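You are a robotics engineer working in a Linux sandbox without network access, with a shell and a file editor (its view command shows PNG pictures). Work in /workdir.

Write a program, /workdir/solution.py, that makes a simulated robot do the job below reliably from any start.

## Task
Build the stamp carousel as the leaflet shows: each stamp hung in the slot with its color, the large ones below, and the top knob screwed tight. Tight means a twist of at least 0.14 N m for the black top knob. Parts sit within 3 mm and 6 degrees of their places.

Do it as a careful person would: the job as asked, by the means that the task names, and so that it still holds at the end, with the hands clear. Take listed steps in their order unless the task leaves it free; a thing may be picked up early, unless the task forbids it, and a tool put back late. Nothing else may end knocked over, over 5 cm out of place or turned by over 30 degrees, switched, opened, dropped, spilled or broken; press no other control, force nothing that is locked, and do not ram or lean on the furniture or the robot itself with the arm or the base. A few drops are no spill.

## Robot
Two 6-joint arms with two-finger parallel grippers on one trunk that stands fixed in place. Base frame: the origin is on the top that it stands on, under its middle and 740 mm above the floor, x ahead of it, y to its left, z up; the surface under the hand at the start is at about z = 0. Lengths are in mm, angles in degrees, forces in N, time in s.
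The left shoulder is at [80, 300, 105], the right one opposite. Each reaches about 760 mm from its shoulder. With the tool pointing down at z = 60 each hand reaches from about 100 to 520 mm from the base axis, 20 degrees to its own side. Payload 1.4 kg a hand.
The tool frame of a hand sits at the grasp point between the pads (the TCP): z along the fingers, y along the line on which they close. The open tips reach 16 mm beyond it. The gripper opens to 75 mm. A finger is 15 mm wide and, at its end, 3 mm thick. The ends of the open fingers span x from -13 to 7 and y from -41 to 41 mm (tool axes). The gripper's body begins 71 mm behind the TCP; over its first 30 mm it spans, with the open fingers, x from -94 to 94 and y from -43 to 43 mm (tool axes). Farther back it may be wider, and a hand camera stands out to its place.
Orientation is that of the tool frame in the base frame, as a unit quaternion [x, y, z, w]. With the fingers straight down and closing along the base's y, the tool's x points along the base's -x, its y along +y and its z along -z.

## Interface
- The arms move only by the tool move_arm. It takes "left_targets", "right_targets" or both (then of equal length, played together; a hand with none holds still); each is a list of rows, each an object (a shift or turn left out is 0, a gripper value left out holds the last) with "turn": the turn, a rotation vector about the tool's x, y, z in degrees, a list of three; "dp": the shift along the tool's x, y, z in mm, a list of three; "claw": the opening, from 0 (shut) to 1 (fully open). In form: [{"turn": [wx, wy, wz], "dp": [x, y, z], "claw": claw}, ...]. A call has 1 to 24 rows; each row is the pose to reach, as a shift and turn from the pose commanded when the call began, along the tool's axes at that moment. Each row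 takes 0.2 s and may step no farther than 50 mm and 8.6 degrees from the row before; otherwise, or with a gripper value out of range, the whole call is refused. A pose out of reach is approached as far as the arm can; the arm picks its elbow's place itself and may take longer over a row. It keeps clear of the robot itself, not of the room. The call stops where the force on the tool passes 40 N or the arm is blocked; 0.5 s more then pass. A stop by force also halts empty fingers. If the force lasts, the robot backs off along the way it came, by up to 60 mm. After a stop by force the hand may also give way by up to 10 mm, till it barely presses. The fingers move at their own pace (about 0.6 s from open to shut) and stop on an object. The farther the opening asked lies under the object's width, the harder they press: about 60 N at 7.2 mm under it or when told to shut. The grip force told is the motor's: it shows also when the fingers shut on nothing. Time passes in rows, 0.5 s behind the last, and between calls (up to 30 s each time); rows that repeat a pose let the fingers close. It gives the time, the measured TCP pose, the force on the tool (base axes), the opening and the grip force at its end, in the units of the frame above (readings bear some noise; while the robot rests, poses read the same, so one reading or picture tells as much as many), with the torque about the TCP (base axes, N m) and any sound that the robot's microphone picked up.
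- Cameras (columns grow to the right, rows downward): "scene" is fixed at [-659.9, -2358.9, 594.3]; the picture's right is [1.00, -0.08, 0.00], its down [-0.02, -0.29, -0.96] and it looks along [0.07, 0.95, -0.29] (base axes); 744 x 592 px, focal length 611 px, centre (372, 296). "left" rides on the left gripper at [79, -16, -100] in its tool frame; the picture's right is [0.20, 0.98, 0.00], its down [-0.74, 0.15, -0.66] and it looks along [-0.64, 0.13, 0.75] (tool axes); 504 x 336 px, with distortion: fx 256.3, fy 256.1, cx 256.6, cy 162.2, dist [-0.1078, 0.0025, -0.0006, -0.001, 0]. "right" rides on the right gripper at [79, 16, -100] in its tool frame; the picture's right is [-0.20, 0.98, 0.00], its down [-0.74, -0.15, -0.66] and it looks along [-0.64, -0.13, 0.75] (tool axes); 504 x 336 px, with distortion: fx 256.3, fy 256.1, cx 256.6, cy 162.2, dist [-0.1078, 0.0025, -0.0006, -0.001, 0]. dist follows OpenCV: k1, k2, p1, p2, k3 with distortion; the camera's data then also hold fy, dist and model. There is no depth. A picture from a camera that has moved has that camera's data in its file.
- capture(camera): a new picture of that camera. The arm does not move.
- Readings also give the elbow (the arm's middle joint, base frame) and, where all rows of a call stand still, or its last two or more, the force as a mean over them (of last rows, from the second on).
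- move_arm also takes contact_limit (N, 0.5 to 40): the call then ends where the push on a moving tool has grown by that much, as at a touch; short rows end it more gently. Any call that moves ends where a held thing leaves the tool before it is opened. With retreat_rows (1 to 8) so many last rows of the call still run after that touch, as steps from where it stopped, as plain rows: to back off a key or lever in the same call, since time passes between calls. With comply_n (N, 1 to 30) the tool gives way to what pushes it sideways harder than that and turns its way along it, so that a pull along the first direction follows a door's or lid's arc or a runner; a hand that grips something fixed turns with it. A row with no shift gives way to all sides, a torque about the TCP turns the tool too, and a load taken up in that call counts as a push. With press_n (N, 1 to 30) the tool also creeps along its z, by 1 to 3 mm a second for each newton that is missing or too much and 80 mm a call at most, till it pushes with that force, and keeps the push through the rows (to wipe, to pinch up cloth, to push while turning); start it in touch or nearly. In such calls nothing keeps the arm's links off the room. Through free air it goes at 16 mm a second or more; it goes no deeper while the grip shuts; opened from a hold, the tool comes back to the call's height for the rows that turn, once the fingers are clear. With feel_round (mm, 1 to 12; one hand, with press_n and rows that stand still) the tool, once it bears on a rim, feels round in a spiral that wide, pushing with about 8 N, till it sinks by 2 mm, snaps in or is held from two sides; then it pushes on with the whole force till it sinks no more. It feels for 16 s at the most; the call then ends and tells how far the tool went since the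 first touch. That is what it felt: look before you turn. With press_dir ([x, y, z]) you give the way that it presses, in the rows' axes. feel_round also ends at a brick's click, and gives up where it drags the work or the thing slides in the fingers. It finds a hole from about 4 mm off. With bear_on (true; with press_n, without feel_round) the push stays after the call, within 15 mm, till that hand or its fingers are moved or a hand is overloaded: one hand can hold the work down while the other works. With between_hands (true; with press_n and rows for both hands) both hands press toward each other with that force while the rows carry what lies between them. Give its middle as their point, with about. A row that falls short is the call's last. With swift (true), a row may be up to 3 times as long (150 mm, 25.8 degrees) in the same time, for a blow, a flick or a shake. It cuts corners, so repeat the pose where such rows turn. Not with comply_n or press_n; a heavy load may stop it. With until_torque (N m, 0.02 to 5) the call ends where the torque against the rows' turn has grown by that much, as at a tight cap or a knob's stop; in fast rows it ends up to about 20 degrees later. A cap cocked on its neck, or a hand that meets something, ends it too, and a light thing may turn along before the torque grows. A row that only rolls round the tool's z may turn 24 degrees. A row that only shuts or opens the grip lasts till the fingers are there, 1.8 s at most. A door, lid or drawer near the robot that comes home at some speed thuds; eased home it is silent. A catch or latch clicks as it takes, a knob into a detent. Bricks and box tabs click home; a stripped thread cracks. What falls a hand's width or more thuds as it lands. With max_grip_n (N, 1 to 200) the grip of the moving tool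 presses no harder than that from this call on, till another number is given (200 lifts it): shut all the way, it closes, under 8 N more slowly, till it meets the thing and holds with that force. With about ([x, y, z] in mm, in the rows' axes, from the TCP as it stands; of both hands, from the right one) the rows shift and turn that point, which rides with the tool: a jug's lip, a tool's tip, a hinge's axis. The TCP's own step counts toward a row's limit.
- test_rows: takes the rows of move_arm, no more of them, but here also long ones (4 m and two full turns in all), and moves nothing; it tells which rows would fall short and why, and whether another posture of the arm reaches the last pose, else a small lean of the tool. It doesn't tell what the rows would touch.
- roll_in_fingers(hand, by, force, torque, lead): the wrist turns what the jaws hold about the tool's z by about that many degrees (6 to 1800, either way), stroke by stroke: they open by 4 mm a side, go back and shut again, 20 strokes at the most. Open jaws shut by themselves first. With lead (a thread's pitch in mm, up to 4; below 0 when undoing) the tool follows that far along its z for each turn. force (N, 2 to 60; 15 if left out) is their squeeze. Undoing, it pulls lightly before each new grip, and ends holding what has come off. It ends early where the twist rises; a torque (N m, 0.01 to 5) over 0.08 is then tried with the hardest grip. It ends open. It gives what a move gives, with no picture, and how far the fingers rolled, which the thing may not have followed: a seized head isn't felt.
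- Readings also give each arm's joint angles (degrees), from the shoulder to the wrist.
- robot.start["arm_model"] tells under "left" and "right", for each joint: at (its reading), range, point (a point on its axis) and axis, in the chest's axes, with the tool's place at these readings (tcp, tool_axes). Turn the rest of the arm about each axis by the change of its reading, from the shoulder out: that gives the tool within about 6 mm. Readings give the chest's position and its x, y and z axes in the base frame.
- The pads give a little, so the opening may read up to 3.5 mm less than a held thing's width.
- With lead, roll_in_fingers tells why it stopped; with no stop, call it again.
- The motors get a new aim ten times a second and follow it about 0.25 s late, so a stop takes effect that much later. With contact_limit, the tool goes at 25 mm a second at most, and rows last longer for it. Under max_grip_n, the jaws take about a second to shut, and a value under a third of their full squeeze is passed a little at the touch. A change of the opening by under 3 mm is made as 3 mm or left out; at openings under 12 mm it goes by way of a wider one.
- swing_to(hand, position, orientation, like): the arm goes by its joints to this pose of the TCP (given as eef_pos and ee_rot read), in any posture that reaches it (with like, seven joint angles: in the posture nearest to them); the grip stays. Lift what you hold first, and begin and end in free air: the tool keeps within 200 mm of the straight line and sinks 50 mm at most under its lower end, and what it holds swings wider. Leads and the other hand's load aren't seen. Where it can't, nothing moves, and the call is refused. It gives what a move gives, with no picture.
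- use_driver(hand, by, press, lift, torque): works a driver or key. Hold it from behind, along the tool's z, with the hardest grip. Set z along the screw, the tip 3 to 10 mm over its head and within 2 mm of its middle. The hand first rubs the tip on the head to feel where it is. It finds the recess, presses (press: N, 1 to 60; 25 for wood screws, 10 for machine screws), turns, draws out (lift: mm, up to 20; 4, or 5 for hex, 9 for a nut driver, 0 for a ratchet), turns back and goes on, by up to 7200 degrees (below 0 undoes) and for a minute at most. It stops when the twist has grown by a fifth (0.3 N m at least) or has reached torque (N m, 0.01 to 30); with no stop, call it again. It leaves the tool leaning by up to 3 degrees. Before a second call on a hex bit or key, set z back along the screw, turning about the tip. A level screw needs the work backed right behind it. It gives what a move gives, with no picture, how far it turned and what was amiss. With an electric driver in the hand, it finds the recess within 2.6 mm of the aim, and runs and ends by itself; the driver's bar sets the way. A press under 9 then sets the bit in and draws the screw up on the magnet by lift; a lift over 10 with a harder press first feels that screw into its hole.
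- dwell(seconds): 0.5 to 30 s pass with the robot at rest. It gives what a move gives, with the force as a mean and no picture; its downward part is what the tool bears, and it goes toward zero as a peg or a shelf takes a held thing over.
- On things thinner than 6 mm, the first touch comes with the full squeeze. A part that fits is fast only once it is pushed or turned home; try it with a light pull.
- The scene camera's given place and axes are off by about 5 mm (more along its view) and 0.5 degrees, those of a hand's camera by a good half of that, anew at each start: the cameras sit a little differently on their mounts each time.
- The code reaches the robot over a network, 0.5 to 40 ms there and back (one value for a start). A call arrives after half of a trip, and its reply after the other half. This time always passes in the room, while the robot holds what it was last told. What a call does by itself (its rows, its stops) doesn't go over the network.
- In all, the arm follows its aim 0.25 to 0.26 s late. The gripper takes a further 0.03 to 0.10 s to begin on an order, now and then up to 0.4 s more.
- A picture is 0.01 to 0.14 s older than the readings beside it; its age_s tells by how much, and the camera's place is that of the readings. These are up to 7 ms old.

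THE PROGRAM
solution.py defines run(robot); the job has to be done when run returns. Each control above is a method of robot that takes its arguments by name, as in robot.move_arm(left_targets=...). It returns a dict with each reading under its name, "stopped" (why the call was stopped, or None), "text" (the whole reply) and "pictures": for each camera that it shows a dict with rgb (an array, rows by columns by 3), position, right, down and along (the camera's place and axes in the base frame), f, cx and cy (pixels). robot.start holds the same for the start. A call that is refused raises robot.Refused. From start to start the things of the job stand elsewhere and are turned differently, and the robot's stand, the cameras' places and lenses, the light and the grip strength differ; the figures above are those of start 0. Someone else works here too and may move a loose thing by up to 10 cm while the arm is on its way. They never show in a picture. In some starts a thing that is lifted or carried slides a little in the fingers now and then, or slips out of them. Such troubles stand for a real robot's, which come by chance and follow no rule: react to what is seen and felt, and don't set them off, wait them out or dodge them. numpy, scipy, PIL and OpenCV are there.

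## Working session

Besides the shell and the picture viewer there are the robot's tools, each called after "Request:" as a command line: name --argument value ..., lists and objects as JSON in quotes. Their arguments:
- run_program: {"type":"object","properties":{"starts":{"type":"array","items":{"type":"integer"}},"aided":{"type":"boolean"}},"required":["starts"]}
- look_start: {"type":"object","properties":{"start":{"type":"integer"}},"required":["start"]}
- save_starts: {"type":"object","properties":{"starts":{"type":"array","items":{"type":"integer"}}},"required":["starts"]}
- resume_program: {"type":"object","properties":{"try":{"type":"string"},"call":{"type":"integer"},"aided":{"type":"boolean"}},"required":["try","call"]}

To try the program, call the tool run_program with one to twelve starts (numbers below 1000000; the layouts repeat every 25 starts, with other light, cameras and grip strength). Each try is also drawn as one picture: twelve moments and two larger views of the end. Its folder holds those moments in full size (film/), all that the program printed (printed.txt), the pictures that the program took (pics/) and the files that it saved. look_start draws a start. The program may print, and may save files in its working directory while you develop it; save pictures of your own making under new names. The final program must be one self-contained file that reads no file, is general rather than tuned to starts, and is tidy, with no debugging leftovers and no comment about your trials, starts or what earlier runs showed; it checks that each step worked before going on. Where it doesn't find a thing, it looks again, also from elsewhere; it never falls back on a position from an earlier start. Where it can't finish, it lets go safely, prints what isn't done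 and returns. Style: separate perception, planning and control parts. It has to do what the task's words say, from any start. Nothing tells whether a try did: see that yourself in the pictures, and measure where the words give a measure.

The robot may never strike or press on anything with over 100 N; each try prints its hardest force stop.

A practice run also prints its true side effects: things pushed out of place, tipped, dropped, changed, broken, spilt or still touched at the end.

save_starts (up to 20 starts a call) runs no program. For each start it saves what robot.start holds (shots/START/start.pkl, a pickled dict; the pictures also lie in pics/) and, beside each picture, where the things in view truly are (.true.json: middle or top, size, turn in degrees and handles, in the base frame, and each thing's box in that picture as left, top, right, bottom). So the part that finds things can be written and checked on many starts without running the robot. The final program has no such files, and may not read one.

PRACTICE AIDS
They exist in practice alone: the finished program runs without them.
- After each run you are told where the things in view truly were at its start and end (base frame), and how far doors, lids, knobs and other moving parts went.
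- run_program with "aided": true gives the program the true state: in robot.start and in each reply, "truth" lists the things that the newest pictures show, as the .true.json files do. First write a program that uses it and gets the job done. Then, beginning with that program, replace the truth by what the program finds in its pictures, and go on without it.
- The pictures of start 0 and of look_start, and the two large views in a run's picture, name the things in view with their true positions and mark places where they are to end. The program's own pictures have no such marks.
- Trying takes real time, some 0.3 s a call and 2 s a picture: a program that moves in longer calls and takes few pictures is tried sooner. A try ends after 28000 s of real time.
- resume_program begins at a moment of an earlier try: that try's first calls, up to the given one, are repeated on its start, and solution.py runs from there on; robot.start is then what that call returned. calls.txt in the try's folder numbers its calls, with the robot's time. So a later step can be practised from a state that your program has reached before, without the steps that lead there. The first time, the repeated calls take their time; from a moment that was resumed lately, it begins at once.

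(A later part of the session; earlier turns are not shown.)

```bash
cd /workdir; cat src/h_plan.py
```

```text
# ======================================================================================
# Planning: which hand takes which part, how, and where it takes it
# ======================================================================================

class Trouble(Exception):
    """A step did not work; the caller may try again."""


def raised(tools, height, floor, opening=0.0):
    """The tools raised by this height, or by more if their fingertips would not clear the floor."""
    lowest = apply(tools, np.vstack(finger_hulls(opening)))[..., 2].min(-1)
    return shifted(tools, np.maximum(height, floor + 1.5 - lowest)[..., None] * UP)


@dataclass
class Grip:
    """How a kind of part is held. The point pad of the tool meets its axis at that height, with the
    fingertips above floor. Then its width, the squeeze (N) and its weight (kg)."""
    pad: tuple
    height: float
    floor: float
    width: float
    force: float
    weight: float

    @property
    def opening(self):
        return self.width + 21

    @property
    def narrow_opening(self):
        return self.width + 13

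    @property
    def grasps(self):
        """The tool in the part's frame, for each of the headings and tilts."""
        tools = tool_pose(np.zeros(3), HEADINGS[:, None], TILTS) @ frame(position=np.negative(self.pad))
        return raised(tools, self.height, self.floor)


GRIPS = {"large stamp": Grip((1, 0, 9), 55, 44.6, 21.6, 20, 0.015),
         "small stamp": Grip((1, 0, 9), 49, 38.6, 17.6, 20, 0.01),
         "long sleeve": Grip((0, 0, 6), 54, 0, 20.5, 25, 0.015),
         "short sleeve": Grip((0, 0, 6), 32, 0, 20.5, 25, 0.01),
         "large wheel": Grip((0, 0, 7), 22, PLATE_TOP, 22, 40, 0.07),
         "small wheel": Grip((0, 0, 7), 22, PLATE_TOP, 22, 40, 0.05),
         "collar": Grip((3, 0, 13), 5, 0, 25.2, 25, 0.037),
         "knob": Grip((0, 0, 1), 21, 0, 28.3, 40, 0.02)}
HEADINGS = np.arange(0, 360, 10.0)
TILTS = np.array([-45, -30, -15, 0, 12, 25, 33, 40, 46, 52, 60.0])
SIDE_TILTS = np.array([-42, -38, -34, -30, -15, 0, 15, 28, 33, 38, 42.0])
SKEWS, LEANS = (0, -12, 12, -24, 24), (0, -9, 9, -17, 17)
HANDY_TILTS = np.where((TILTS >= 0) & (TILTS < 45), ((TILTS - 25) / 18) ** 2, np.inf)
# Straight ways up from the table: their slant, their rise and their cost.
WAYS = ((0, 74, 0), (-0.6, 74, 0.6), (0.6, 74, 0.6), (-1.3, 74, 1.3), (0.6, 32, 2), (-0.6, 32, 2), (1.8, 24, 2.5))
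DOWN_AND_UP = abs(np.linspace(-1, 1, 9))
# At its slot, a stamp is led from that far out and up (hover) by the mouth to over the end.
SLOT_HOVER, SLOT_MOUTH, SLOT_END = (56, 40), 37.0, (-0.8, 4)
# A stamp that leads the wheel round bears on it lightly, so that the others do not rattle.
SLOT_LEAD = (3, -2)
ROUTE_FLOOR, POST_HOVER, TURN_STEP = 64.0, POST_TOP + 14, 15
CAROUSEL_RADIUS, NEIGHBOURHOOD, DRAG_LENGTH, DRAG_HOVER = 96.0, 140.0, 65.0, 12.0
FINISHED = [turned("", (88, 40), (88, 107)).points, turned("", (71, 120), (71, 182)).points]


def side_grasps(kind, rest, skews=(0,), leans=(0,)):
    """The tool in the frame of a part that has toppled: its middle, and nothing wider, is between the
    fingertips. The jaws may be skewed about the vertical and lean about the part's length."""
    shape, grip, pad = SHAPES[kind], GRIPS[kind], np.array([1, 0, 11])
    headings, middle = np.arange(0, 360, 180 if lean_of(rest) < 135 else 45), apply(rest, [shape.middle * UP])[0, 2]
    tools = tool_pose(np.zeros(3), headings[:, None], SIDE_TILTS).reshape(-1, 1, 1, 4, 4) @ frame(position=-pad)
    tools = frame(rot(2, np.reshape(skews, (-1, 1))) @ rot(0, leans)) @ tools
    tools = raised(tools.reshape(-1, 4, 4), middle, 0, grip.opening)
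    x, y, z = np.moveaxis(apply(inverse(tools) @ rest, shape.cloud), -1, 0)
    inside = (z < FINGER[-1, 0]) & (x < FINGER_EDGE) & (x > np.interp(z, FINGER[:, 0], FINGER[:, 1]))
    sound = (np.max(abs(y) * inside, 1) < grip.width / 2 + 4.5) & (apply(tools, [pad])[:, 0, 2] < middle + 4)
    return inverse(rest) @ tools[sound]


def spun(grasps, rest=np.eye(4)):
    """A row of these grasps for each heading to which a part that rests in this way may be turned."""
    return inverse(rest) @ standing(0, 0, 0, HEADINGS[:, None]) @ rest @ grasps


def first_row(costs):
    return np.where(HEADINGS[:, None] == 0, costs, np.inf)


def lifted(tools, slant, rise):
    """The tools risen, and moved along the gap between their jaws by slant for each mm of that."""
    along = unit(np.cross(tools[..., :3, 1], UP))
    return shifted(tools, np.asarray(rise)[..., None] * (UP + slant * along))


def aimed_tools(point, headings, tilts, distances):
    """The tool pointing at a point from each of these headings, tilts and distances."""
    tools = tool_pose(point, np.reshape(headings, (-1, 1, 1)), np.reshape(tilts, (-1, 1)))
    return (tools @ standing(0, 0, np.negative(distances))).reshape(-1, 4, 4)


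def neck_play(wheel):
    """How far a stamp is raised in its slot for the plate to be in the middle of its neck."""
    return (STAMPS[CARRIES[wheel]][3] - FLARE_TOP - PLATE_TOP) / 2


@dataclass
class Step:
    """One thing to do with a part: to "take" or "drag" it, to bring it to the "table", the "post" or its
    "slot", or to "turn" the wheel by it. pose is where it is or is to go, way one of WAYS."""
    cost: float
    action: str = ""
    hand: str = ""
    part: Part = None
    grasp: np.ndarray = None
    pose: np.ndarray = None
    way: int = 0
    angle: float = 0.0


def cheapest(steps):
    return min(steps, key=lambda step: step.cost, default=Step(np.inf))


def least(costs):
    return np.unravel_index(np.argmin(costs), costs.shape)


@dataclass
class Hold:
    """The ways in which a hand can take a part; or how it holds it, turned to each heading."""
    hand: str
    part: Part
    grasps: np.ndarray
    costs: np.ndarray
    ways: np.ndarray = None

    def step(self, later, action, **where):
        """The first step of the best way, given what each grasp will cost later on."""
        index = least(self.costs + later)
        cost = (self.costs + later)[index]
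        if self.ways is None:
            return Step(cost, action, self.hand, self.part, self.grasps[0, 0], **where)
        return Step(cost, "take", self.hand, self.part, self.grasps[index], self.part.pose, self.ways[index])


class Planner:
    """Chooses steps by their costs, which grow as a pose gets cramped or awkward."""

    SWITCH, REPEAT, TURN, BLIND, OBLIQUE, RELAY = 0.4, 1.2, 1.5, 2.0, 2.0, 4.5

    def __init__(self, scene, arms):
        self.scene, self.arms = scene, arms
        self.first_spread = [arm.pose[1, 3] for arm in arms.values()]
        self.shunned, self.last, self.wanted = [], (None, None), None

    @property
    def hands(self):
        return [hand for hand, arm in self.arms.items() if self.scene.map.knows(arm.model)]

    @property
    def bench(self):
        if not self.scene.one("foot"):
            spread = self.first_spread + [part.pose[1, 3] for part in self.scene.parts]
            return Bench((min(spread) - 140, max(spread) + 140))
        x, y = self.scene.pose[:2, 3]
        return Bench((y - 900, y + 635), x + 210, y + 265, y + OTHER_WORK)

    def space(self, hand, ignore=(), more=(), floor=0.0, other_joints=None):
        """The room of a hand among the parts, the robot's own pieces and more hulls."""
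        other = self.arms[OTHER[hand]]
        points, tool = other.model.links(parked(other.hand) if other_joints is None else other_joints)
        foot = np.vstack([apply(arm_base(other.hand), box([0], (-60, 0, 60), [34])), np.linspace(*points[:2], 5)[:2]])
        body = np.vstack([balls(foot, 50), arm_balls(points),
                          balls(apply(tool, [[-44, 0, -90], [-10, 0, -20], [87, 0, -110]]), 60)])
        columns = [(x, y, radius, z - radius, z + radius) for x, y, z, radius in body]
        hulls = [hull for part in self.scene.parts if part not in ignore and not part.lost for hull in part.hulls]
        return Space(self.arms[hand].model, columns + [column(hull) for hull in [*hulls, *more]], self.bench, floor)

    def shun(self):
        """Makes the pose that a hand last went to costly, so that the next try is a different one."""
        self.shunned.append(self.last)

    def penalties(self, hand, tools):
        added = np.zeros(tools.shape[:-2])
        for pose in (pose for which, pose in self.shunned if which == hand):
            near = np.linalg.norm(tools[..., :2, 3] - pose[:2, 3], axis=-1) < 70
            added += 1.5 * near * (np.sum(tools[..., :3, :3] * pose[:3, :3], (-1, -2)) > 1 + 2 * np.cos(22 * RAD))
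        return added

    def table_costs(self, hand, part, pose, grasps, built=False, without=None):
        """The cost of each grasp for taking a part at this pose or leaving it there, and the number
        of its way up. With built, the carousel counts as finished."""
        space = self.space(hand, [part, without], [apply(self.scene.pose, hull) for hull in FINISHED] * built)
        opening, tools, load = GRIPS[part.kind].opening, pose @ grasps, apply(pose, part.shape.cloud)
        space.bench.other_work = min(space.bench.other_work, load[:, 1].min() - 25)
        level = abs(tools[..., 2, 1]) < (0.33 if lean_of(pose) > 45 else 0.15)
        below = np.full(level.shape, np.inf)
        below[level] = space.costs(tools[level][:, None], opening)
        room = min(8, space.around(balls(load[None], 0))[0] - 1)
        costs, ways = np.full(below.shape, np.inf), np.zeros(below.shape, int)
        for number, (slant, rise, extra) in enumerate(WAYS):
            open_ = costs > below + extra + 0.3
            start = tools[open_][:, None]
            poses = lifted(start, slant, rise * np.array([0.3, 0.65, 1]))
            cost = np.maximum(below[open_], space.costs(poses, opening)) + extra
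            cost += self.BLIND * space.model.hides(space.model.joints(poses[:, 1]), load.mean(0))
            carried = load + (poses - start)[..., None, :3, 3]
            cost[space.around(balls(carried.reshape(len(cost), 3 * len(load), 3), 0)) < room] = np.inf
            ways[open_] = np.where(cost < costs[open_], number, ways[open_])
            costs[open_] = np.minimum(cost, costs[open_])
        return costs + self.penalties(hand, tools) + 4 * np.maximum(tools[..., 2, 0], 0) ** 2, ways

    def post_costs(self, hand, part, grasps):
        """The cost of each grasp for putting a part on the post, and the height at which to let go."""
        seat = SEATS[part.kind]
        heights = np.linspace(POST_HOVER, seat, int((POST_HOVER - seat) / 14) + 2)
        tools = (self.scene.pose @ standing(0, 0, heights))[:, None, None] @ grasps
        costs = np.maximum.accumulate(self.space(hand, [part]).costs(tools[..., None, :, :], GRIPS[part.kind].opening))
        costs += np.where((heights < POST_TOP - 40) | (heights == seat), (heights - seat) / 9, np.inf)[:, None, None]
        lowest, costs = heights[costs.argmin(0)], costs.min(0) + self.penalties(hand, tools[0])
        if part.kind == "knob":
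            costs = np.max([np.roll(costs, shift, 0) for shift in range(7)], 0)
        return costs, lowest

    def slot_costs(self, hand, wheel, angle, grasps):
        """The cost of each grasp for hanging a stamp in the slot that points to this heading."""
        kind, slots = wheel.kind, len(wheel.dots)
        shape, turned = SHAPES[CARRIES[kind]], self.scene.pose @ standing(0, 0, SEATS[kind], angle)
        hulls = [apply(turned @ slot_pose(kind, slot * 360 / slots), hull)
                 for slot in (-2, -1, 1, 2) for hull in shape.bulk[::3]]
        hulls += [apply(turned, wheel.shape.bulk[0]), apply(turned, wheel.shape.bulk[1] - 13 * UP)]
        own = [part for part in self.scene.all_of(CARRIES[kind]) if not part.resting]
        space = self.space(hand, [wheel, *own], hulls)
        way = turned @ slot_pose(kind, 0, *np.transpose([SLOT_HOVER, (SLOT_MOUTH, neck_play(kind)), (0, 0), (0, 28)]))
        tools = way @ grasps[..., None, :, :]
        costs = space.costs(tools, GRIPS[CARRIES[kind]].narrow_opening) + self.penalties(hand, tools[..., 2, :, :])
        return costs + self.sight_costs(tools[..., 2, :, :] @ space.model.mount, apply(way[2], [shape.middle * UP])[0])

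    def has_passage(self, hand, wheel, angle):
        """Whether a stamp has room to come into the slot that points to this heading."""
        kind, play = wheel.kind, neck_play(wheel.kind)
        own = [part for part in self.scene.all_of(CARRIES[kind]) if not part.resting]
        way = slot_pose(kind, 0, *np.transpose([SLOT_HOVER, (SLOT_MOUTH, play), (24, play), (12, play)]))
        points = apply(self.scene.pose @ standing(0, 0, SEATS[kind], angle) @ way, SHAPES[CARRIES[kind]].cloud)
        return bool(self.space(hand, [wheel, *own]).around(balls(points, 0)).min() > 7)

    def sight_costs(self, cameras, head):
        """How badly each camera pose shows a hanging stamp: too flat, too steep, or from behind the post."""
        rays, post = unit(cameras[..., :3, 3] - head), self.scene.pose[:3, 3] - head
        slope = ((np.arcsin(rays[..., 2]) / RAD - 33) / 16) ** 2
        return np.where(slope < 4, slope, np.inf) + 4 * np.clip(1 - abs(wrap(heading(rays) - heading(post))) / 40, 0, 1)

    def holds(self, parts):
        """The one way in which a part is held now, or else the ways to take any of these."""
        for hand, arm in self.arms.items():
            part = self.scene.held_by(arm)
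            if part:
                return [Hold(hand, part, spun(inverse(part.place.offset)), first_row(0))]
        return self.takes(parts)

    def takes(self, parts, **changes):
        holds = []
        for hand, part in itertools.product(self.hands, parts):
            grasps = side_grasps(part.kind, part.place.rest, SKEWS, LEANS) if part.lying else GRIPS[part.kind].grasps
            costs, ways = self.table_costs(hand, part, part.pose, grasps, **changes)
            if part.lying:
                oblique = np.round(abs(grasps[:, 2, 1]) + abs((part.pose @ grasps)[:, 2, 1]), 2)
                best = np.argsort(costs + 10 * oblique + 99 * (oblique > 0))[:24]
                costs += 10 * oblique + self.OBLIQUE * (oblique > 0)
                grasps, costs, ways = spun(grasps[best]), first_row(costs[best]), ways[None, best]
            repeats = sum(np.isclose(grasps[..., 2, 0], grasp[2, 0]) for which, grasp in part.taken if which == hand)
            costs = costs + self.REPEAT * np.maximum(repeats - 1, 0) + self.SWITCH * (hand != self.last[0])
            holds.append(Hold(hand, part, grasps, costs, ways))
        return [hold for hold in holds if hold.costs.min() < np.inf]

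    def free_spots(self, part, hands, lying=False):
        """Places on the table, well apart, where these hands could leave and take the part."""
        post = self.scene.pose[:2, 3]
        spots = table_grid((140, 470), (post[1] - 370, post[1] + 540), 15).reshape(-1, 3)
        areas = [(post, CAROUSEL_RADIUS + 25)] + [(arm.model.base[:2, 3], 90) for arm in self.arms.values()]
        rooms = [np.linalg.norm(spots[:, :2] - centre, axis=1) - radius for centre, radius in areas]
        rooms += [other.distance(spots) - NEIGHBOURHOOD * (other is self.wanted)
                  for other in self.scene.parts if other is not part and other.resting]
        room = np.minimum(np.min(rooms, 0), self.bench.room(*spots.T)) - (55 if lying else part.shape.radius)
        merit = np.where(room > 12, np.minimum(room, 55), -np.inf)
        for hand in hands:
            merit -= 0.2 * np.maximum(abs(np.linalg.norm(spots - self.arms[hand].model.base[:3, 3], axis=1) - 330), 70)
        chosen = []
        while len(chosen) < 7 and merit.max() > -np.inf:
            chosen.append(spots[merit.argmax()])
            merit[np.linalg.norm(spots - chosen[-1], axis=1) < 60] = -np.inf
        return chosen

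    def relay(self, hold, later, rest=np.eye(4)):
        """The best way by a place on the table; later has, for each hand, the cost of each grasp from there."""
        part, lying, steps = hold.part, lean_of(rest) > 45, []
        grasps = spun(side_grasps(part.kind, rest), rest) if lying else GRIPS[part.kind].grasps
        for taker in (hand for hand in later if later[hand].min() < np.inf):
            for spot in self.free_spots(part, {hold.hand, taker}, lying):
                leaving, ways = self.table_costs(hold.hand, part, standing(*spot) @ rest, spun(hold.grasps[0], rest))
                taking = self.table_costs(taker, part, standing(*spot) @ rest, grasps, built=True)[0]
                for shift, yaw in enumerate(HEADINGS):
                    onward = (np.roll(taking, -shift, 0) + later[taker]).min() + self.RELAY
                    steps.append(hold.step(np.roll(leaving, -shift, 0) + onward, "table",
                                           pose=standing(*spot, yaw) @ rest, way=ways[shift, 0]))
        return cheapest(steps)

    def lay_down(self, hold):
        """The best way by a place where a part lies so that it can be taken again and stood up."""
        part, steps = hold.part, []
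        for rest in rests_of(part.kind)[2:]:
            grasps, later = spun(side_grasps(part.kind, rest)), {}
            for hand in self.hands:
                costs = [self.table_costs(hand, part, standing(*spot), grasps)[0] for spot in self.free_spots(part, [hand])]
                later[hand] = first_row(self.RELAY + np.min(costs + [np.full(grasps.shape[:2], np.inf)], (0, 1)))
            steps.append(self.relay(hold, later, rest))
        return cheapest(steps)

    def in_the_way(self, part):
        """Whether the carousel would touch a part, or make it too hard to take."""
        distance = part.distance(self.scene.pose[:3, 3])
        return distance < CAROUSEL_RADIUS or (distance < 2 * CAROUSEL_RADIUS and all(
            hold.costs.min() > 2.7 for hold in self.takes([part], built=True)))

    def clear_away(self, parts):
        """The next step toward standing one of the parts where it is out of the carousel's way."""
        nearest = min(self.hands, key=lambda hand: gap(self.arms[hand].model.base, self.scene.pose)[0])
        later = {hand: HANDY_TILTS + 2.0 * (hand != nearest) for hand in self.hands}
        holds = self.holds(parts)
        steps = [self.relay(hold, later) for hold in holds]
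        if cheapest(steps).cost > 2 * self.RELAY + 1:
            steps += [self.lay_down(hold) for hold in holds if hold.part.lying or hold.ways is None]
        return cheapest(steps)

    def make_way(self, part):
        """The first step toward moving a neighbour that keeps the hands from a part."""
        self.wanted = part
        near = [other for other in self.scene.parts if other.resting and not other.fitted and other is not part
                and part.distance(other.centre) < NEIGHBOURHOOD]
        near.sort(key=lambda other: (not self.takes([part], without=other), part.distance(other.centre)))
        return next((step for other in near if (step := self.clear_away([other])).cost < np.inf), Step(np.inf))

    def drag(self, part):
        """The best way to draw a toppled part to where there is more room, with the shut fingers on top of it."""
        points, steps = apply(part.pose, part.shape.cloud), []
        top = apply(part.pose, [(BLOCK_TOP / 2 if part.kind in STAMPS else part.shape.middle) * UP])[0]
        top[2] = apply(part.pose, part.shape.bulk[0 if part.kind in STAMPS else -1])[:, 2].max()
        tools = aimed_tools(top, HEADINGS, TILTS, [FINGER[-1, 0]])
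        for hand, shift in itertools.product(self.hands, circle(DRAG_LENGTH, count=12)):
            space = self.space(hand, [part])
            rooms = space.around(balls(points + np.linspace(0, 1, 5)[:, None, None] * shift, 0))
            if rooms.min() > min(rooms[0], 8) - 1 and points[:, 0].min() + shift[0] > 0:
                way = np.outer([0, 0, 0.5, 1, 1], shift) + np.outer([DRAG_HOVER, 0, 0, 0, 2 * DRAG_HOVER], UP)
                costs = space.costs(shifted(tools[:, None], way), SHUT) + self.penalties(hand, tools)
                grasps = side_grasps(part.kind, part.place.rest)
                onward = min(self.table_costs(taker, part, shifted(part.pose, shift), grasps)[0].min() for taker in self.hands)
                steps.append(Step(costs.min() + min(onward, 12) - rooms[-1] / 10, "drag", hand, part,
                                  inverse(part.pose) @ tools[costs.argmin()], shifted(part.pose, shift)))
        return cheapest(steps)

    def thread(self, parts):
        """The next step toward putting the one part in this list on the post."""
        part, holds, steps = parts[0], self.holds(parts), []
        for hold in holds:
            costs, heights = self.post_costs(hold.hand, part, hold.grasps)
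            best = least(costs)
            steps.append(hold.step(costs.min(0), "post", pose=standing(0, 0, heights[best], HEADINGS[best[0]])))
        if cheapest(steps).cost > self.RELAY + 1:
            later = {hand: self.post_costs(hand, part, GRIPS[part.kind].grasps)[0].min(0) for hand in self.hands}
            steps += [self.relay(hold, later) for hold in holds]
        return cheapest(steps)

    def hang(self, stamps):
        """The next step toward hanging one of these stamps: with the wheel as it stands, after
        turning the wheel, or after standing the stamp elsewhere."""
        wheel, holds = self.scene.wheel_for(stamps[0]), self.holds(stamps)
        usual, count = GRIPS[stamps[0].kind].grasps, 360 // TURN_STEP

        @functools.cache
        def table(hand, notch):
            angle = yaw_of(wheel.pose) + notch * TURN_STEP
            return self.slot_costs(hand, wheel, angle, usual), 0 if self.has_passage(hand, wheel, angle) else np.inf

        def hanging(hand, stamp, shift):
            return sum(table(hand, (self.notch(wheel, stamp) + shift) % count))

        if holds and holds[0].ways is None:
            hold, angle = holds[0], self.slot_heading(holds[0].part)
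            steps = [hold.step(self.slot_costs(hold.hand, wheel, angle, hold.grasps), "slot")]
            steps *= self.has_passage(hold.hand, wheel, angle)
        else:
            steps = [hold.step(hanging(hold.hand, hold.part, 0), "slot") for hold in holds]
        if cheapest(steps).cost < self.TURN + 1.5:
            return cheapest(steps)
        turns = self.turns(wheel, lambda hand, notch: table(hand, notch % count)[0])
        for hold, (shift, turn) in itertools.product(holds, turns.items()):
            if shift and hold.ways is not None:
                steps.append(replace(turn, cost=turn.cost + (hold.costs + hanging(hold.hand, hold.part, shift)).min()))
        if cheapest(steps).cost > self.RELAY + 2:
            for hold in holds:
                steps.append(self.relay(hold, {hand: np.min([turn.cost + hanging(hand, hold.part, shift)
                                                             for shift, turn in turns.items()], 0)
                                               for hand in self.hands}))
                if steps[-1].cost < self.RELAY + 4:
                    break
        return cheapest(steps)

    @staticmethod
    def notch(wheel, stamp):
        """The angle of a stamp's slot on the wheel, in steps of turning."""
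        return wheel.dots.index(stamp.color) * 360 // len(wheel.dots) // TURN_STEP

    def slot_heading(self, stamp):
        return heading(self.scene.seat_of(stamp)[:3, 3] - self.scene.pose[:3, 3])

    def turns(self, wheel, table):
        """For each number of notches that the wheel can be turned by its stamps: the first step, at the whole cost."""
        count, grasps = 360 // TURN_STEP, GRIPS[CARRIES[wheel.kind]].grasps
        hung = [stamp for stamp in self.scene.all_of(CARRIES[wheel.kind]) if stamp.fitted]
        best, queue = {0: Step(0.0)}, [0]
        while queue:
            shift = queue.pop(0)
            for hand, stamp, sense in itertools.product(self.hands, hung, (-1, 1)):
                start = self.notch(wheel, stamp) + shift
                costs = table(hand, start)
                for notches in range(sense, 9 * sense, sense):
                    costs = np.maximum(costs, table(hand, start + notches))
                    cost, end = best[shift].cost + self.TURN + 0.5 * costs.min(), (shift + notches) % count
                    if cost < best.get(end, Step(np.inf)).cost - 0.01:
                        best[end] = replace(best[shift], cost=cost) if shift else Step(
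                            cost, "turn", hand, stamp, grasps[least(costs)], angle=notches * TURN_STEP)
                        queue.append(end)
        return best

    def reseat(self, stamp):
        """The best way to take hold of a stamp where it hangs."""
        wheel, grasps = self.scene.wheel_for(stamp), GRIPS[stamp.kind].grasps
        tables = {hand: self.slot_costs(hand, wheel, self.slot_heading(stamp), grasps) for hand in self.hands}
        return cheapest(Step(costs.min(), "turn", hand, stamp, grasps[least(costs)]) for hand, costs in tables.items())

    def stroke(self, knob):
        """The best way to turn the knob: the grasp in the post's frame at which a stroke starts, and its angle."""
        grasps, steps = GRIPS["knob"].grasps, []
        for hand in self.hands:
            tools = self.scene.pose @ standing(0, 0, [SEATS["knob"], POST_HOVER + 12])[None, None] @ grasps[:, :, None]
            costs = self.space(hand, [knob]).costs(tools, GRIPS["knob"].narrow_opening)
            costs += self.penalties(hand, tools[:, :, 0]) + ((TILTS - 36) / 15) ** 2
            for width in range(4, 12):
                worst = np.max([np.roll(costs, shift, 0) for shift in range(width + 1)], 0)
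                steps.append(Step(worst.min() - 0.3 * width, "turn", hand, knob, grasps[least(worst)], angle=-10 * width))
        return cheapest(steps)

    def lookout(self, tools, point, room, sight):
        """The best hand and pose of these for a look at a point; sight prices the rays from there to the camera."""
        best = (np.inf, None, None)
        for hand in self.hands:
            model = self.arms[hand].model
            joints = model.joints(tools)
            free = self.space(hand, floor=ROUTE_FLOOR).clearance(joints, SHUT)
            possible = (free > room) & (joint_ease(joints) > 6) & ~model.hides(joints, point)
            costs = np.where(possible, self.penalties(hand, tools), np.inf)
            costs += sight((tools @ model.mount)[:, :3, 3] - point) + self.SWITCH * (hand != self.last[0])
            costs += np.nan_to_num(abs(joints[:, 4:]) / 160).sum(1)
            best = min(best, (costs.min(), hand, tools[costs.argmin()]), key=lambda option: option[0])
        if best[0] == np.inf:
            raise Trouble("no hand can look there")
        return best[1:]

    def close_look(self, point, facing=None):
        """A hand and the pose of its tool for a close look at the point, if possible along the direction facing."""
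        def sight(rays):
            slant = unit(rays)[:, 2] if facing is None else abs(unit(rays) @ facing)
            return abs(np.linalg.norm(rays, axis=1) - 263) / 100 + 3 * abs(slant - 0.8)

        tools = aimed_tools(point, HEADINGS[::2], (-15, 0, 15, 30, 45, 60), (100, 150, 210, 270, 330))
        return self.lookout(tools, point, 18, sight)

    def side_look(self, stamp):
        """A hand and the pose of its tool for a look under the wheel at the block of a hanging stamp."""
        def sight(rays):
            slope = (np.arcsin(unit(rays)[:, 2]) / RAD - 34) / 8
            aside = abs(wrap(heading(rays) - self.slot_heading(stamp))) / 45
            costs = slope ** 2 + aside ** 2 + np.linalg.norm(rays, axis=1) / 50
            return np.where(aside + 0.5 * np.maximum(slope, 0) < 1.5, costs, np.inf)

        tools = aimed_tools(stamp.centre, HEADINGS, (20, 28, 35, 42, 50), (42, 60, 85))
        return self.lookout(tools, stamp.pose[:3, 3] + 9 * UP, 11, sight)

    def route(self, arm, goal):
        """A clear path of the joints for an arm with what it holds, or None."""
        other, part = self.arms[OTHER[arm.hand]], self.scene.held_by(arm)
        floor = ROUTE_FLOOR if self.scene.one("foot") else POST_TOP + 7
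        space = self.space(arm.hand, [part], floor=floor, other_joints=other.joints)
        load = apply(part.place.offset, part.shape.cloud) if part else None
        routes = (find_route(space, arm.joints, goal, arm.opening, load, margin) for margin in (22, 12))
        return next((route for route in routes if route is not None), None)
```

```bash
cd /workdir; cat src/m_job.py src/k_control.py
```

```text
# ======================================================================================
# The job
# ======================================================================================

class Unfinished(Exception):
    """The job cannot go on."""


class Job(Fitter):
    LOOSE_KINDS = [kind for kind in SHAPES if kind not in WHEELS and kind != "foot"]

    def __init__(self, robot):
        super().__init__(robot)
        self.lenses = {hand: self.look(arm, robot.start) for hand, arm in self.arms.items()}
        self.focus = None

    @property
    def stretch(self):
        """The range of y in which the kit may lie."""
        return self.scene.pose[1, 3] + np.array([-450, 560]) if self.scene.one("foot") else (-700, 1100)

    def raise_hands(self):
        for arm in self.arms.values():
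            arm.synchronize()
            place = arm.pose[:3, 3]
            arm.slide(tool_pose([*place[:2], 265], heading(place - arm.model.base[:3, 3]), 33), speed=25, end="roughly")

    def look_over(self, hand, points, need, most):
        """Pictures from above that show the points as often as is needed, and the need that is left."""
        space, views = self.planner.space(hand, floor=POST_TOP + 7), []
        chosen, need = choose_lookouts(space, self.lenses[hand], points, need, most)
        for joints in chosen:
            with suppress(Trouble):
                views.append(self.look_from(hand, space.model.tool(joints)))
        return views, need

    def look_round(self, views):
        """Adds pictures of the whole table from above, and finds the wheels and the foot on the way."""
        points = table_grid((20, 545), (-700, 1100), 26).reshape(-1, 3) + 20 * UP
        reach = {hand: np.linalg.norm(points - arm_base(hand)[:3, 3], axis=1) for hand in SIDES}
        needs = {hand: np.where(points[:, 1] * side > -60, 2.5, 1.0) * (reach[hand] > 70) * (reach[hand] < 740)
                 for hand, side in SIDES.items()}
        for hand in list(SIDES) * 3:
            need, (low, high) = needs[hand], self.stretch
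            need *= (points[:, 1] > low) & (points[:, 1] < high)
            wheels = [wheel.centre for wheel in self.scene.parts if wheel.kind in WHEELS and wheel.resting]
            if hand not in self.planner.hands:
                need += sum(4.0 * (np.linalg.norm(points - wheel, axis=1) < 90) for wheel in wheels)
            new, needs[hand] = self.look_over(hand, points, need, 6)
            views += new
            self.scene.find_wheels(new)
            self.scene.discover(views, ["foot"], self.stretch, 0.66)

    def find_missing(self, views):
        """Finds the parts in these pictures, with a close look wherever one may be."""
        visited = []
        for attempt in range(9):
            leads = self.scene.discover(views, self.LOOSE_KINDS, self.stretch, 0.7)
            leads = [lead for lead in leads if all(np.linalg.norm(lead - old) > 45 for old in visited)]
            if not self.scene.missing() or not leads:
                break
            visited.append(leads[0])
            for side in range(2):
                with suppress(Trouble):
                    views.append(self.look_closely(leads[0] + 30 * UP))
                    self.scene.review(views[-1])
        self.scene.discover(views, self.LOOSE_KINDS, self.stretch, 0.58)

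    def survey(self, views):
        for attempt in range(2):
            self.look_round(views)
            if self.scene.one("foot"):
                self.find_missing(views)
            if not self.scene.missing():
                break
        if not all(self.scene.one(kind) for kind in ("foot", *WHEELS)):
            raise Unfinished("the foot and both wheels were not all found")
        self.scene.read_colors(views)

    def begin(self):
        views = list(self.lenses.values())
        self.scene.find_wheels(views)
        self.raise_hands()
        self.survey(views)

    def read_label(self, stamp):
        stamp.inspected += 1
        view = self.look_closely(stamp.pose[:3, 3] + 12 * UP, stamp.pose[:3, 1])
        self.confirm(view, stamp)

    def search(self, part):
        """Looks for a lost part around the place where it was last known: from above, closely, then everywhere."""
        centre, views = part.pose[:3, 3] * [1, 1, 0] + 20 * UP, []
        points = centre + table_grid((-150, 151), (-150, 151), 25).reshape(-1, 3)
        for hand in sorted(self.planner.hands, key=lambda hand: gap(arm_base(hand), part.pose)[0]):
            for view in self.look_over(hand, points, 2.5, 3)[0]:
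                views.append(view)
                self.scene.review(view)
            if self.scene.refind(views, part, 220, 0.7):
                return
        for shift in [np.zeros(3)] * 2 + list(circle(110, count=5)):
            with suppress(Trouble):
                views.append(self.look_closely(centre + shift))
                self.scene.review(views[-1])
                if self.scene.refind(views[-2:], part, 240, 0.66):
                    return
        self.look_round(views)
        if not self.scene.refind(views, part, 500, 0.66):
            part.abandoned = True
            raise Trouble(f"the {part} was not found")

    def advance(self, parts, plan):
        """Does the next thing that one of these parts needs; plan chooses among those on the table."""
        for held in filter(None, map(self.scene.held_by, self.arms.values())):
            step = plan([held]) if held in parts and not held.askew else Step(np.inf)
            return self.perform(step if step.cost < np.inf else self.planner.clear_away([held]))
        for part in parts:
            self.focus = part
            if part.lost:
                return self.search(part)
            if part.lying:
                parts, plan = [part], self.planner.clear_away
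                break
            if not part.resting:
                return self.perform(self.planner.reseat(part)) if part.kind in STAMPS else self.inspect(part)
            if part.kind in STAMPS and part.label < 0.6 and part.inspected < 3:
                return self.read_label(part)
        step = plan(parts)
        if step.cost == np.inf:
            step = self.planner.make_way(parts[0])
        if step.cost == np.inf and parts[0].lying:
            step = self.planner.drag(parts[0])
        parts[0].abandoned = step.cost == np.inf
        return self.perform(step)

    def perform(self, step):
        if step.cost == np.inf:
            raise Trouble("no hand can do the next step")
        self.focus = step.part
        {"take": self.take, "drag": self.drag, "table": self.leave, "post": self.thread, "slot": self.hang,
         "turn": self.turn}[step.action](step)

    def persist(self, pending, act, patience):
        """Acts on the parts that pending lists until there are none, and tries again after trouble.
        A part that keeps giving trouble waits until the others have had their turn."""
        troubles = []
        for attempt in range(5 * patience):
            parts = [part for part in pending() if not part.abandoned]
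            parts = [part for part in parts if troubles.count(part) < 6] or parts
            if not parts or len(troubles) > patience:
                return
            try:
                act(parts)
            except Trouble as trouble:
                print(f"Trying again: {trouble}.")
                troubles.append(self.focus)
                self.planner.shun()
                for arm in self.arms.values():
                    self.notice_loss(arm)

    def make_room(self):
        """Moves what stands too near the post, before the large wheel comes over it."""
        def pending():
            return [part for part in self.scene.parts if not part.fitted and part.kind != "large wheel"
                    and (not part.resting or self.planner.in_the_way(part))]

        self.persist(pending, lambda parts: self.advance(parts[:1], self.planner.clear_away), 16)

    def fit(self, kind, plan):
        def pending():
            return [part for part in self.scene.all_of(kind) if not part.fitted]

        self.persist(pending, lambda parts: self.advance(parts, plan), 12 + 2 * COUNTS[kind])
        if kind in self.scene.missing():
            self.survey([])
        for part in pending():
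            part.abandoned = False
        self.persist(pending, lambda parts: self.advance(parts, plan), 14)
        if kind in SEATS and (pending() or kind in self.scene.missing()):
            raise Unfinished(f"the {kind} could not be fitted")

    def build(self):
        self.begin()
        for kind in SEATS:
            if kind == "large wheel":
                self.make_room()
            self.fit(kind, self.planner.thread)
            if kind in CARRIES:
                self.fit(CARRIES[kind], self.planner.hang)
        knob = self.scene.one("knob")
        self.persist(lambda: [knob] * (not knob.tight),
                     lambda parts: self.tighten(knob) if knob.fitted else self.advance(parts, self.planner.thread), 12)

    def finish(self):
        """Puts down what is still held, clears the hands, and tells what is not done."""
        for arm in self.arms.values():
            self.persist(lambda: [part for part in [self.scene.held_by(arm)] if part],
                         lambda parts: self.leave(self.planner.clear_away(parts)), 3)
        for arm in self.arms.values():
            with suppress(Trouble):
                self.park(arm)
        undone = [f"{part} not fitted" for part in self.scene.parts if not part.fitted]
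        undone += [f"{kind} not found" for kind in self.scene.missing()]
        undone += ["knob not tight"] * (not any(part.tight for part in self.scene.parts))
        print("Not done: " + ", ".join(undone) + "." if undone else "The carousel is built and its knob is tight.")


def run(robot):
    job = Job(robot)
    try:
        job.build()
    except (Unfinished, Trouble) as reason:
        print(f"Stopping: {reason}.")
    job.finish()


# ======================================================================================
# Control: moving a soft arm precisely
# ======================================================================================

class Stopped(Trouble):
    """The robot ended a move before its last row."""


class Friction:
    """How far each joint trails its command, learned from the moves made."""

    USUAL = np.array([[0.42, 0.0, 0.0], [0.38, 0.15, -0.1], [0.45, 0.13, -0.25],
                      [0.95, 0.38, -0.05], [0.9, 0.8, 0.0], [0.7, 0.0, 0.0]])
    FIRMNESS = np.diag([2.0, 40.0, 3.0])
    SOFTNESS = np.array([0.72, 0.72, 0.72, 5.7, 5.7, 5.7])

    def __init__(self):
        self.normal = np.tile(self.FIRMNESS, (6, 1, 1))
        self.moment = self.USUAL @ self.FIRMNESS
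        self.terms = self.USUAL.copy()
        self.payload = 0.0

    def band(self, joints):
        """The middle and half the width of the range of commands at which a joint stays put."""
        sag = self.SOFTNESS * gravity_load(joints, 0, self.payload)
        return self.terms[:, 2] - sag, self.terms[:, 0] + self.terms[:, 1] * abs(gravity_load(joints))

    def learn(self, joints, short, sense):
        """Takes in by how much the joints that moved in this sense fell short."""
        causes = np.stack([sense, sense * abs(gravity_load(joints)), np.ones(6)], 1)
        causes *= ((sense != 0) & (abs(short) < 0.7))[:, None]
        self.normal += causes[:, :, None] * causes[:, None]
        self.moment += causes * (np.sum(causes * self.terms, 1) + short)[:, None]
        self.terms = np.linalg.solve(self.normal, self.moment[..., None])[..., 0]


def paced(path, speed, ease):
    """Rows along a path of joints, about speed mm each; with ease they die down at the end."""
    steps = np.maximum(np.linalg.norm(np.diff(links(path)[1][:, :3, 3], axis=0), axis=1),
                       5 * abs(np.diff(path, axis=0)).max(1))
    length = np.r_[0, np.cumsum(steps + 1e-6)]
    places, step = [0.0], 0.0
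    while places[-1] < length[-1]:
        left = length[-1] - places[-1]
        step = min(speed, step + 14, 0.42 * left + 0.25 if ease else 0.6 * left + 5)
        places.append(places[-1] + step)
    return np.stack([np.interp(places[1:], length, joint) for joint in path.T], 1)


class Arm:
    """One arm: its readings, its model and the moves that it can make."""

    ROWS, ROW_SHIFT, ROW_TURN = 24, 48.0, 8.3

    def __init__(self, robot, hand, model):
        self.robot, self.hand, self.model = robot, hand, model
        self.friction = Friction()
        self.claw, self.sense = 1.0, np.zeros(6)
        self._read(robot.start)
        self.command = self.joints.copy()

    def _read(self, reply):
        """Takes the joints from all that tells about them: their own readings and the tool's pose."""
        angles, side = reply[f"{self.hand}_joint angles"], -SIDES[self.hand]
        joints = np.array([side * angles[0], angles[1], angles[3], angles[4], side * (angles[5] - 90),
                           side * angles[6]])
        told = frame(Rotation.from_quat(reply[f"{self.hand}_ee_rot"]).as_matrix(), reply[f"{self.hand}_eef_pos"])
        misses = to_twist(inverse(arm_base(self.hand) @ links(joints + 0.01 * np.eye(7, 6, -1))[1]) @ told)
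        slope = (misses[0] - misses[1:]).T / 0.01
        self.joints = joints + np.linalg.solve(slope.T @ slope + 2.5 * np.eye(6), slope.T @ misses[0])
        self.opening = reply[f"{self.hand}_width"]
        self.torque = reply[f"{self.hand}_wrist_torque"][2]

    @property
    def pose(self):
        return self.model.tool(self.joints, self.sense)

    @property
    def strain(self):
        """Each joint's push as a share of its friction: beyond 1, something holds it back."""
        middle, half = self.friction.band(self.joints)
        return (self.command - self.joints - middle) / half

    @property
    def behind(self):
        """A small level step against the way in which a push from below bends the soft wrist."""
        return self.pose[:3, :3] @ (TOOL_OFFSET + WRIST / 2 * UP) * [-0.01, -0.01, 0]

    def synchronize(self):
        """Makes the robot's commanded pose a known one, where the arm is."""
        self.command = np.clip(self.joints + self.friction.band(self.joints)[0], JOINT_LOW + 1, JOINT_HIGH - 1)
        pose = arm_base(self.hand) @ links(self.command)[1]
        try:
            self._read(self.robot.swing_to(hand=self.hand, position=pose[:3, 3].tolist(),
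                                           orientation=Rotation.from_matrix(pose[:3, :3]).as_quat().tolist()))
        except self.robot.Refused:
            self.command = self.joints.copy()

    def _rows(self, commands):
        steps = to_twist(inverse(links(self.command)[1]) @ links(commands)[1])
        return {f"{self.hand}_targets": [{"dp": step[:3].tolist(), "turn": step[3:].tolist(), "claw": self.claw}
                                         for step in steps]}

    def send(self, commands, **options):
        """Plays these joint commands, a row for each, and more where a step is too long for one."""
        rows = [self.command]
        for command in np.clip(commands, JOINT_LOW + 0.3, JOINT_HIGH - 0.3):
            shift, turn = gap(*links([rows[-1], command])[1])
            count = int(1.05 * max(shift / self.ROW_SHIFT, turn / self.ROW_TURN)) + 1
            rows.extend(np.linspace(rows[-1], command, count + 1)[1:])
        for end in range(len(rows), 1, -self.ROWS)[::-1]:
            batch = rows[max(end - self.ROWS, 1):end]
            try:
                reply = self.robot.move_arm(**self._rows(batch), **options)
            except self.robot.Refused as refusal:
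                raise Stopped(refusal) from None
            self._read(reply)
            self.command = batch[-1]
            hindrance = reply["stopped"] or next((reply[key] for key in reply if "out of reach" in key), None)
            if hindrance:
                self.synchronize()
                raise Stopped(hindrance)

    def _leading(self, rows):
        """Commands that are ahead of these joints by their friction, and the way each pushes at the end."""
        pushes = [np.clip(self.strain, -1, 1)]
        for move in np.diff(rows, axis=0, prepend=[self.joints]):
            pushes.append(np.clip(pushes[-1] + move / 0.2, -1, 1))
            self.sense = np.clip(self.sense + move / 0.2, -1, 1)
        middle, half = self.friction.band(rows)
        return rows + middle + half * pushes[1:], pushes[-1]

    def push_through(self, rows, **options):
        """Plays these joints, a row for each, and keeps pushing at the end."""
        self.send(self._leading(rows)[0], **options)

    def relax(self):
        self.send([self.joints + self.friction.band(self.joints)[0]])

    def follow(self, path, speed=38.0, end="rest"):
        """Leads the joints along the path.

        It ends at "rest", eased in with the joints relaxed, the same after a "touch" that may
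        have held it back, still pushing ("push"), or just "roughly".
        """
        eased = end in ("rest", "touch")
        rows = paced(np.vstack([self.joints, path]), speed, eased)
        slid = abs(rows[-1] - np.vstack([self.joints, rows])[-9:][0]) > 0.7
        commands, push = self._leading(rows)
        if eased:
            commands = np.vstack([commands, commands[-1] - np.outer([0, 0.5, 1], self.friction.band(rows[-1])[1] * push)])
        self.send(commands)
        if end == "rest":
            self.friction.learn(self.joints, rows[-1] - self.joints, np.rint(push) * slid)

    def joints_along(self, poses):
        """The readings at which the tool is at these poses, when it comes there along them."""
        moves = np.diff(self.model.joints(poses), axis=0, prepend=[self.model.joints(self.pose)])
        path = self.model.joints(poses, np.clip(self.sense + np.cumsum(moves, 0) / 0.2, -1, 1))
        if joint_room(path).min() < 0:
            raise Trouble("out of reach")
        return path

    def assure(self, poses):
        """Makes sure that the robot will let the tool pass these poses, and not halt it near its body."""
        path = self.joints_along(poses)
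        middle, half = self.friction.band(path)
        commands = path + middle + half * np.sign(np.diff(path, axis=0, prepend=[self.joints]))
        with suppress(self.robot.Refused):
            if any("fall short" in key for key in self.robot.test_rows(**self._rows(commands))):
                raise Trouble("the hand would come too near the robot's body")

    def slide(self, *poses, speed=10.0, end="rest"):
        """Moves the tool through the poses on straight lines."""
        lines = [between(a, b, np.linspace(0, 1, int(sum(gap(a, b)) / 8) + 2)[1:])
                 for a, b in zip((self.pose,) + poses, poses)]
        self.follow(self.joints_along(np.concatenate(lines)), speed, end)

    def grip(self, opening, force=200):
        self.claw = float(np.clip(opening / FULL_OPENING, 0, 1))
        self.send([self.command], max_grip_n=force)
```

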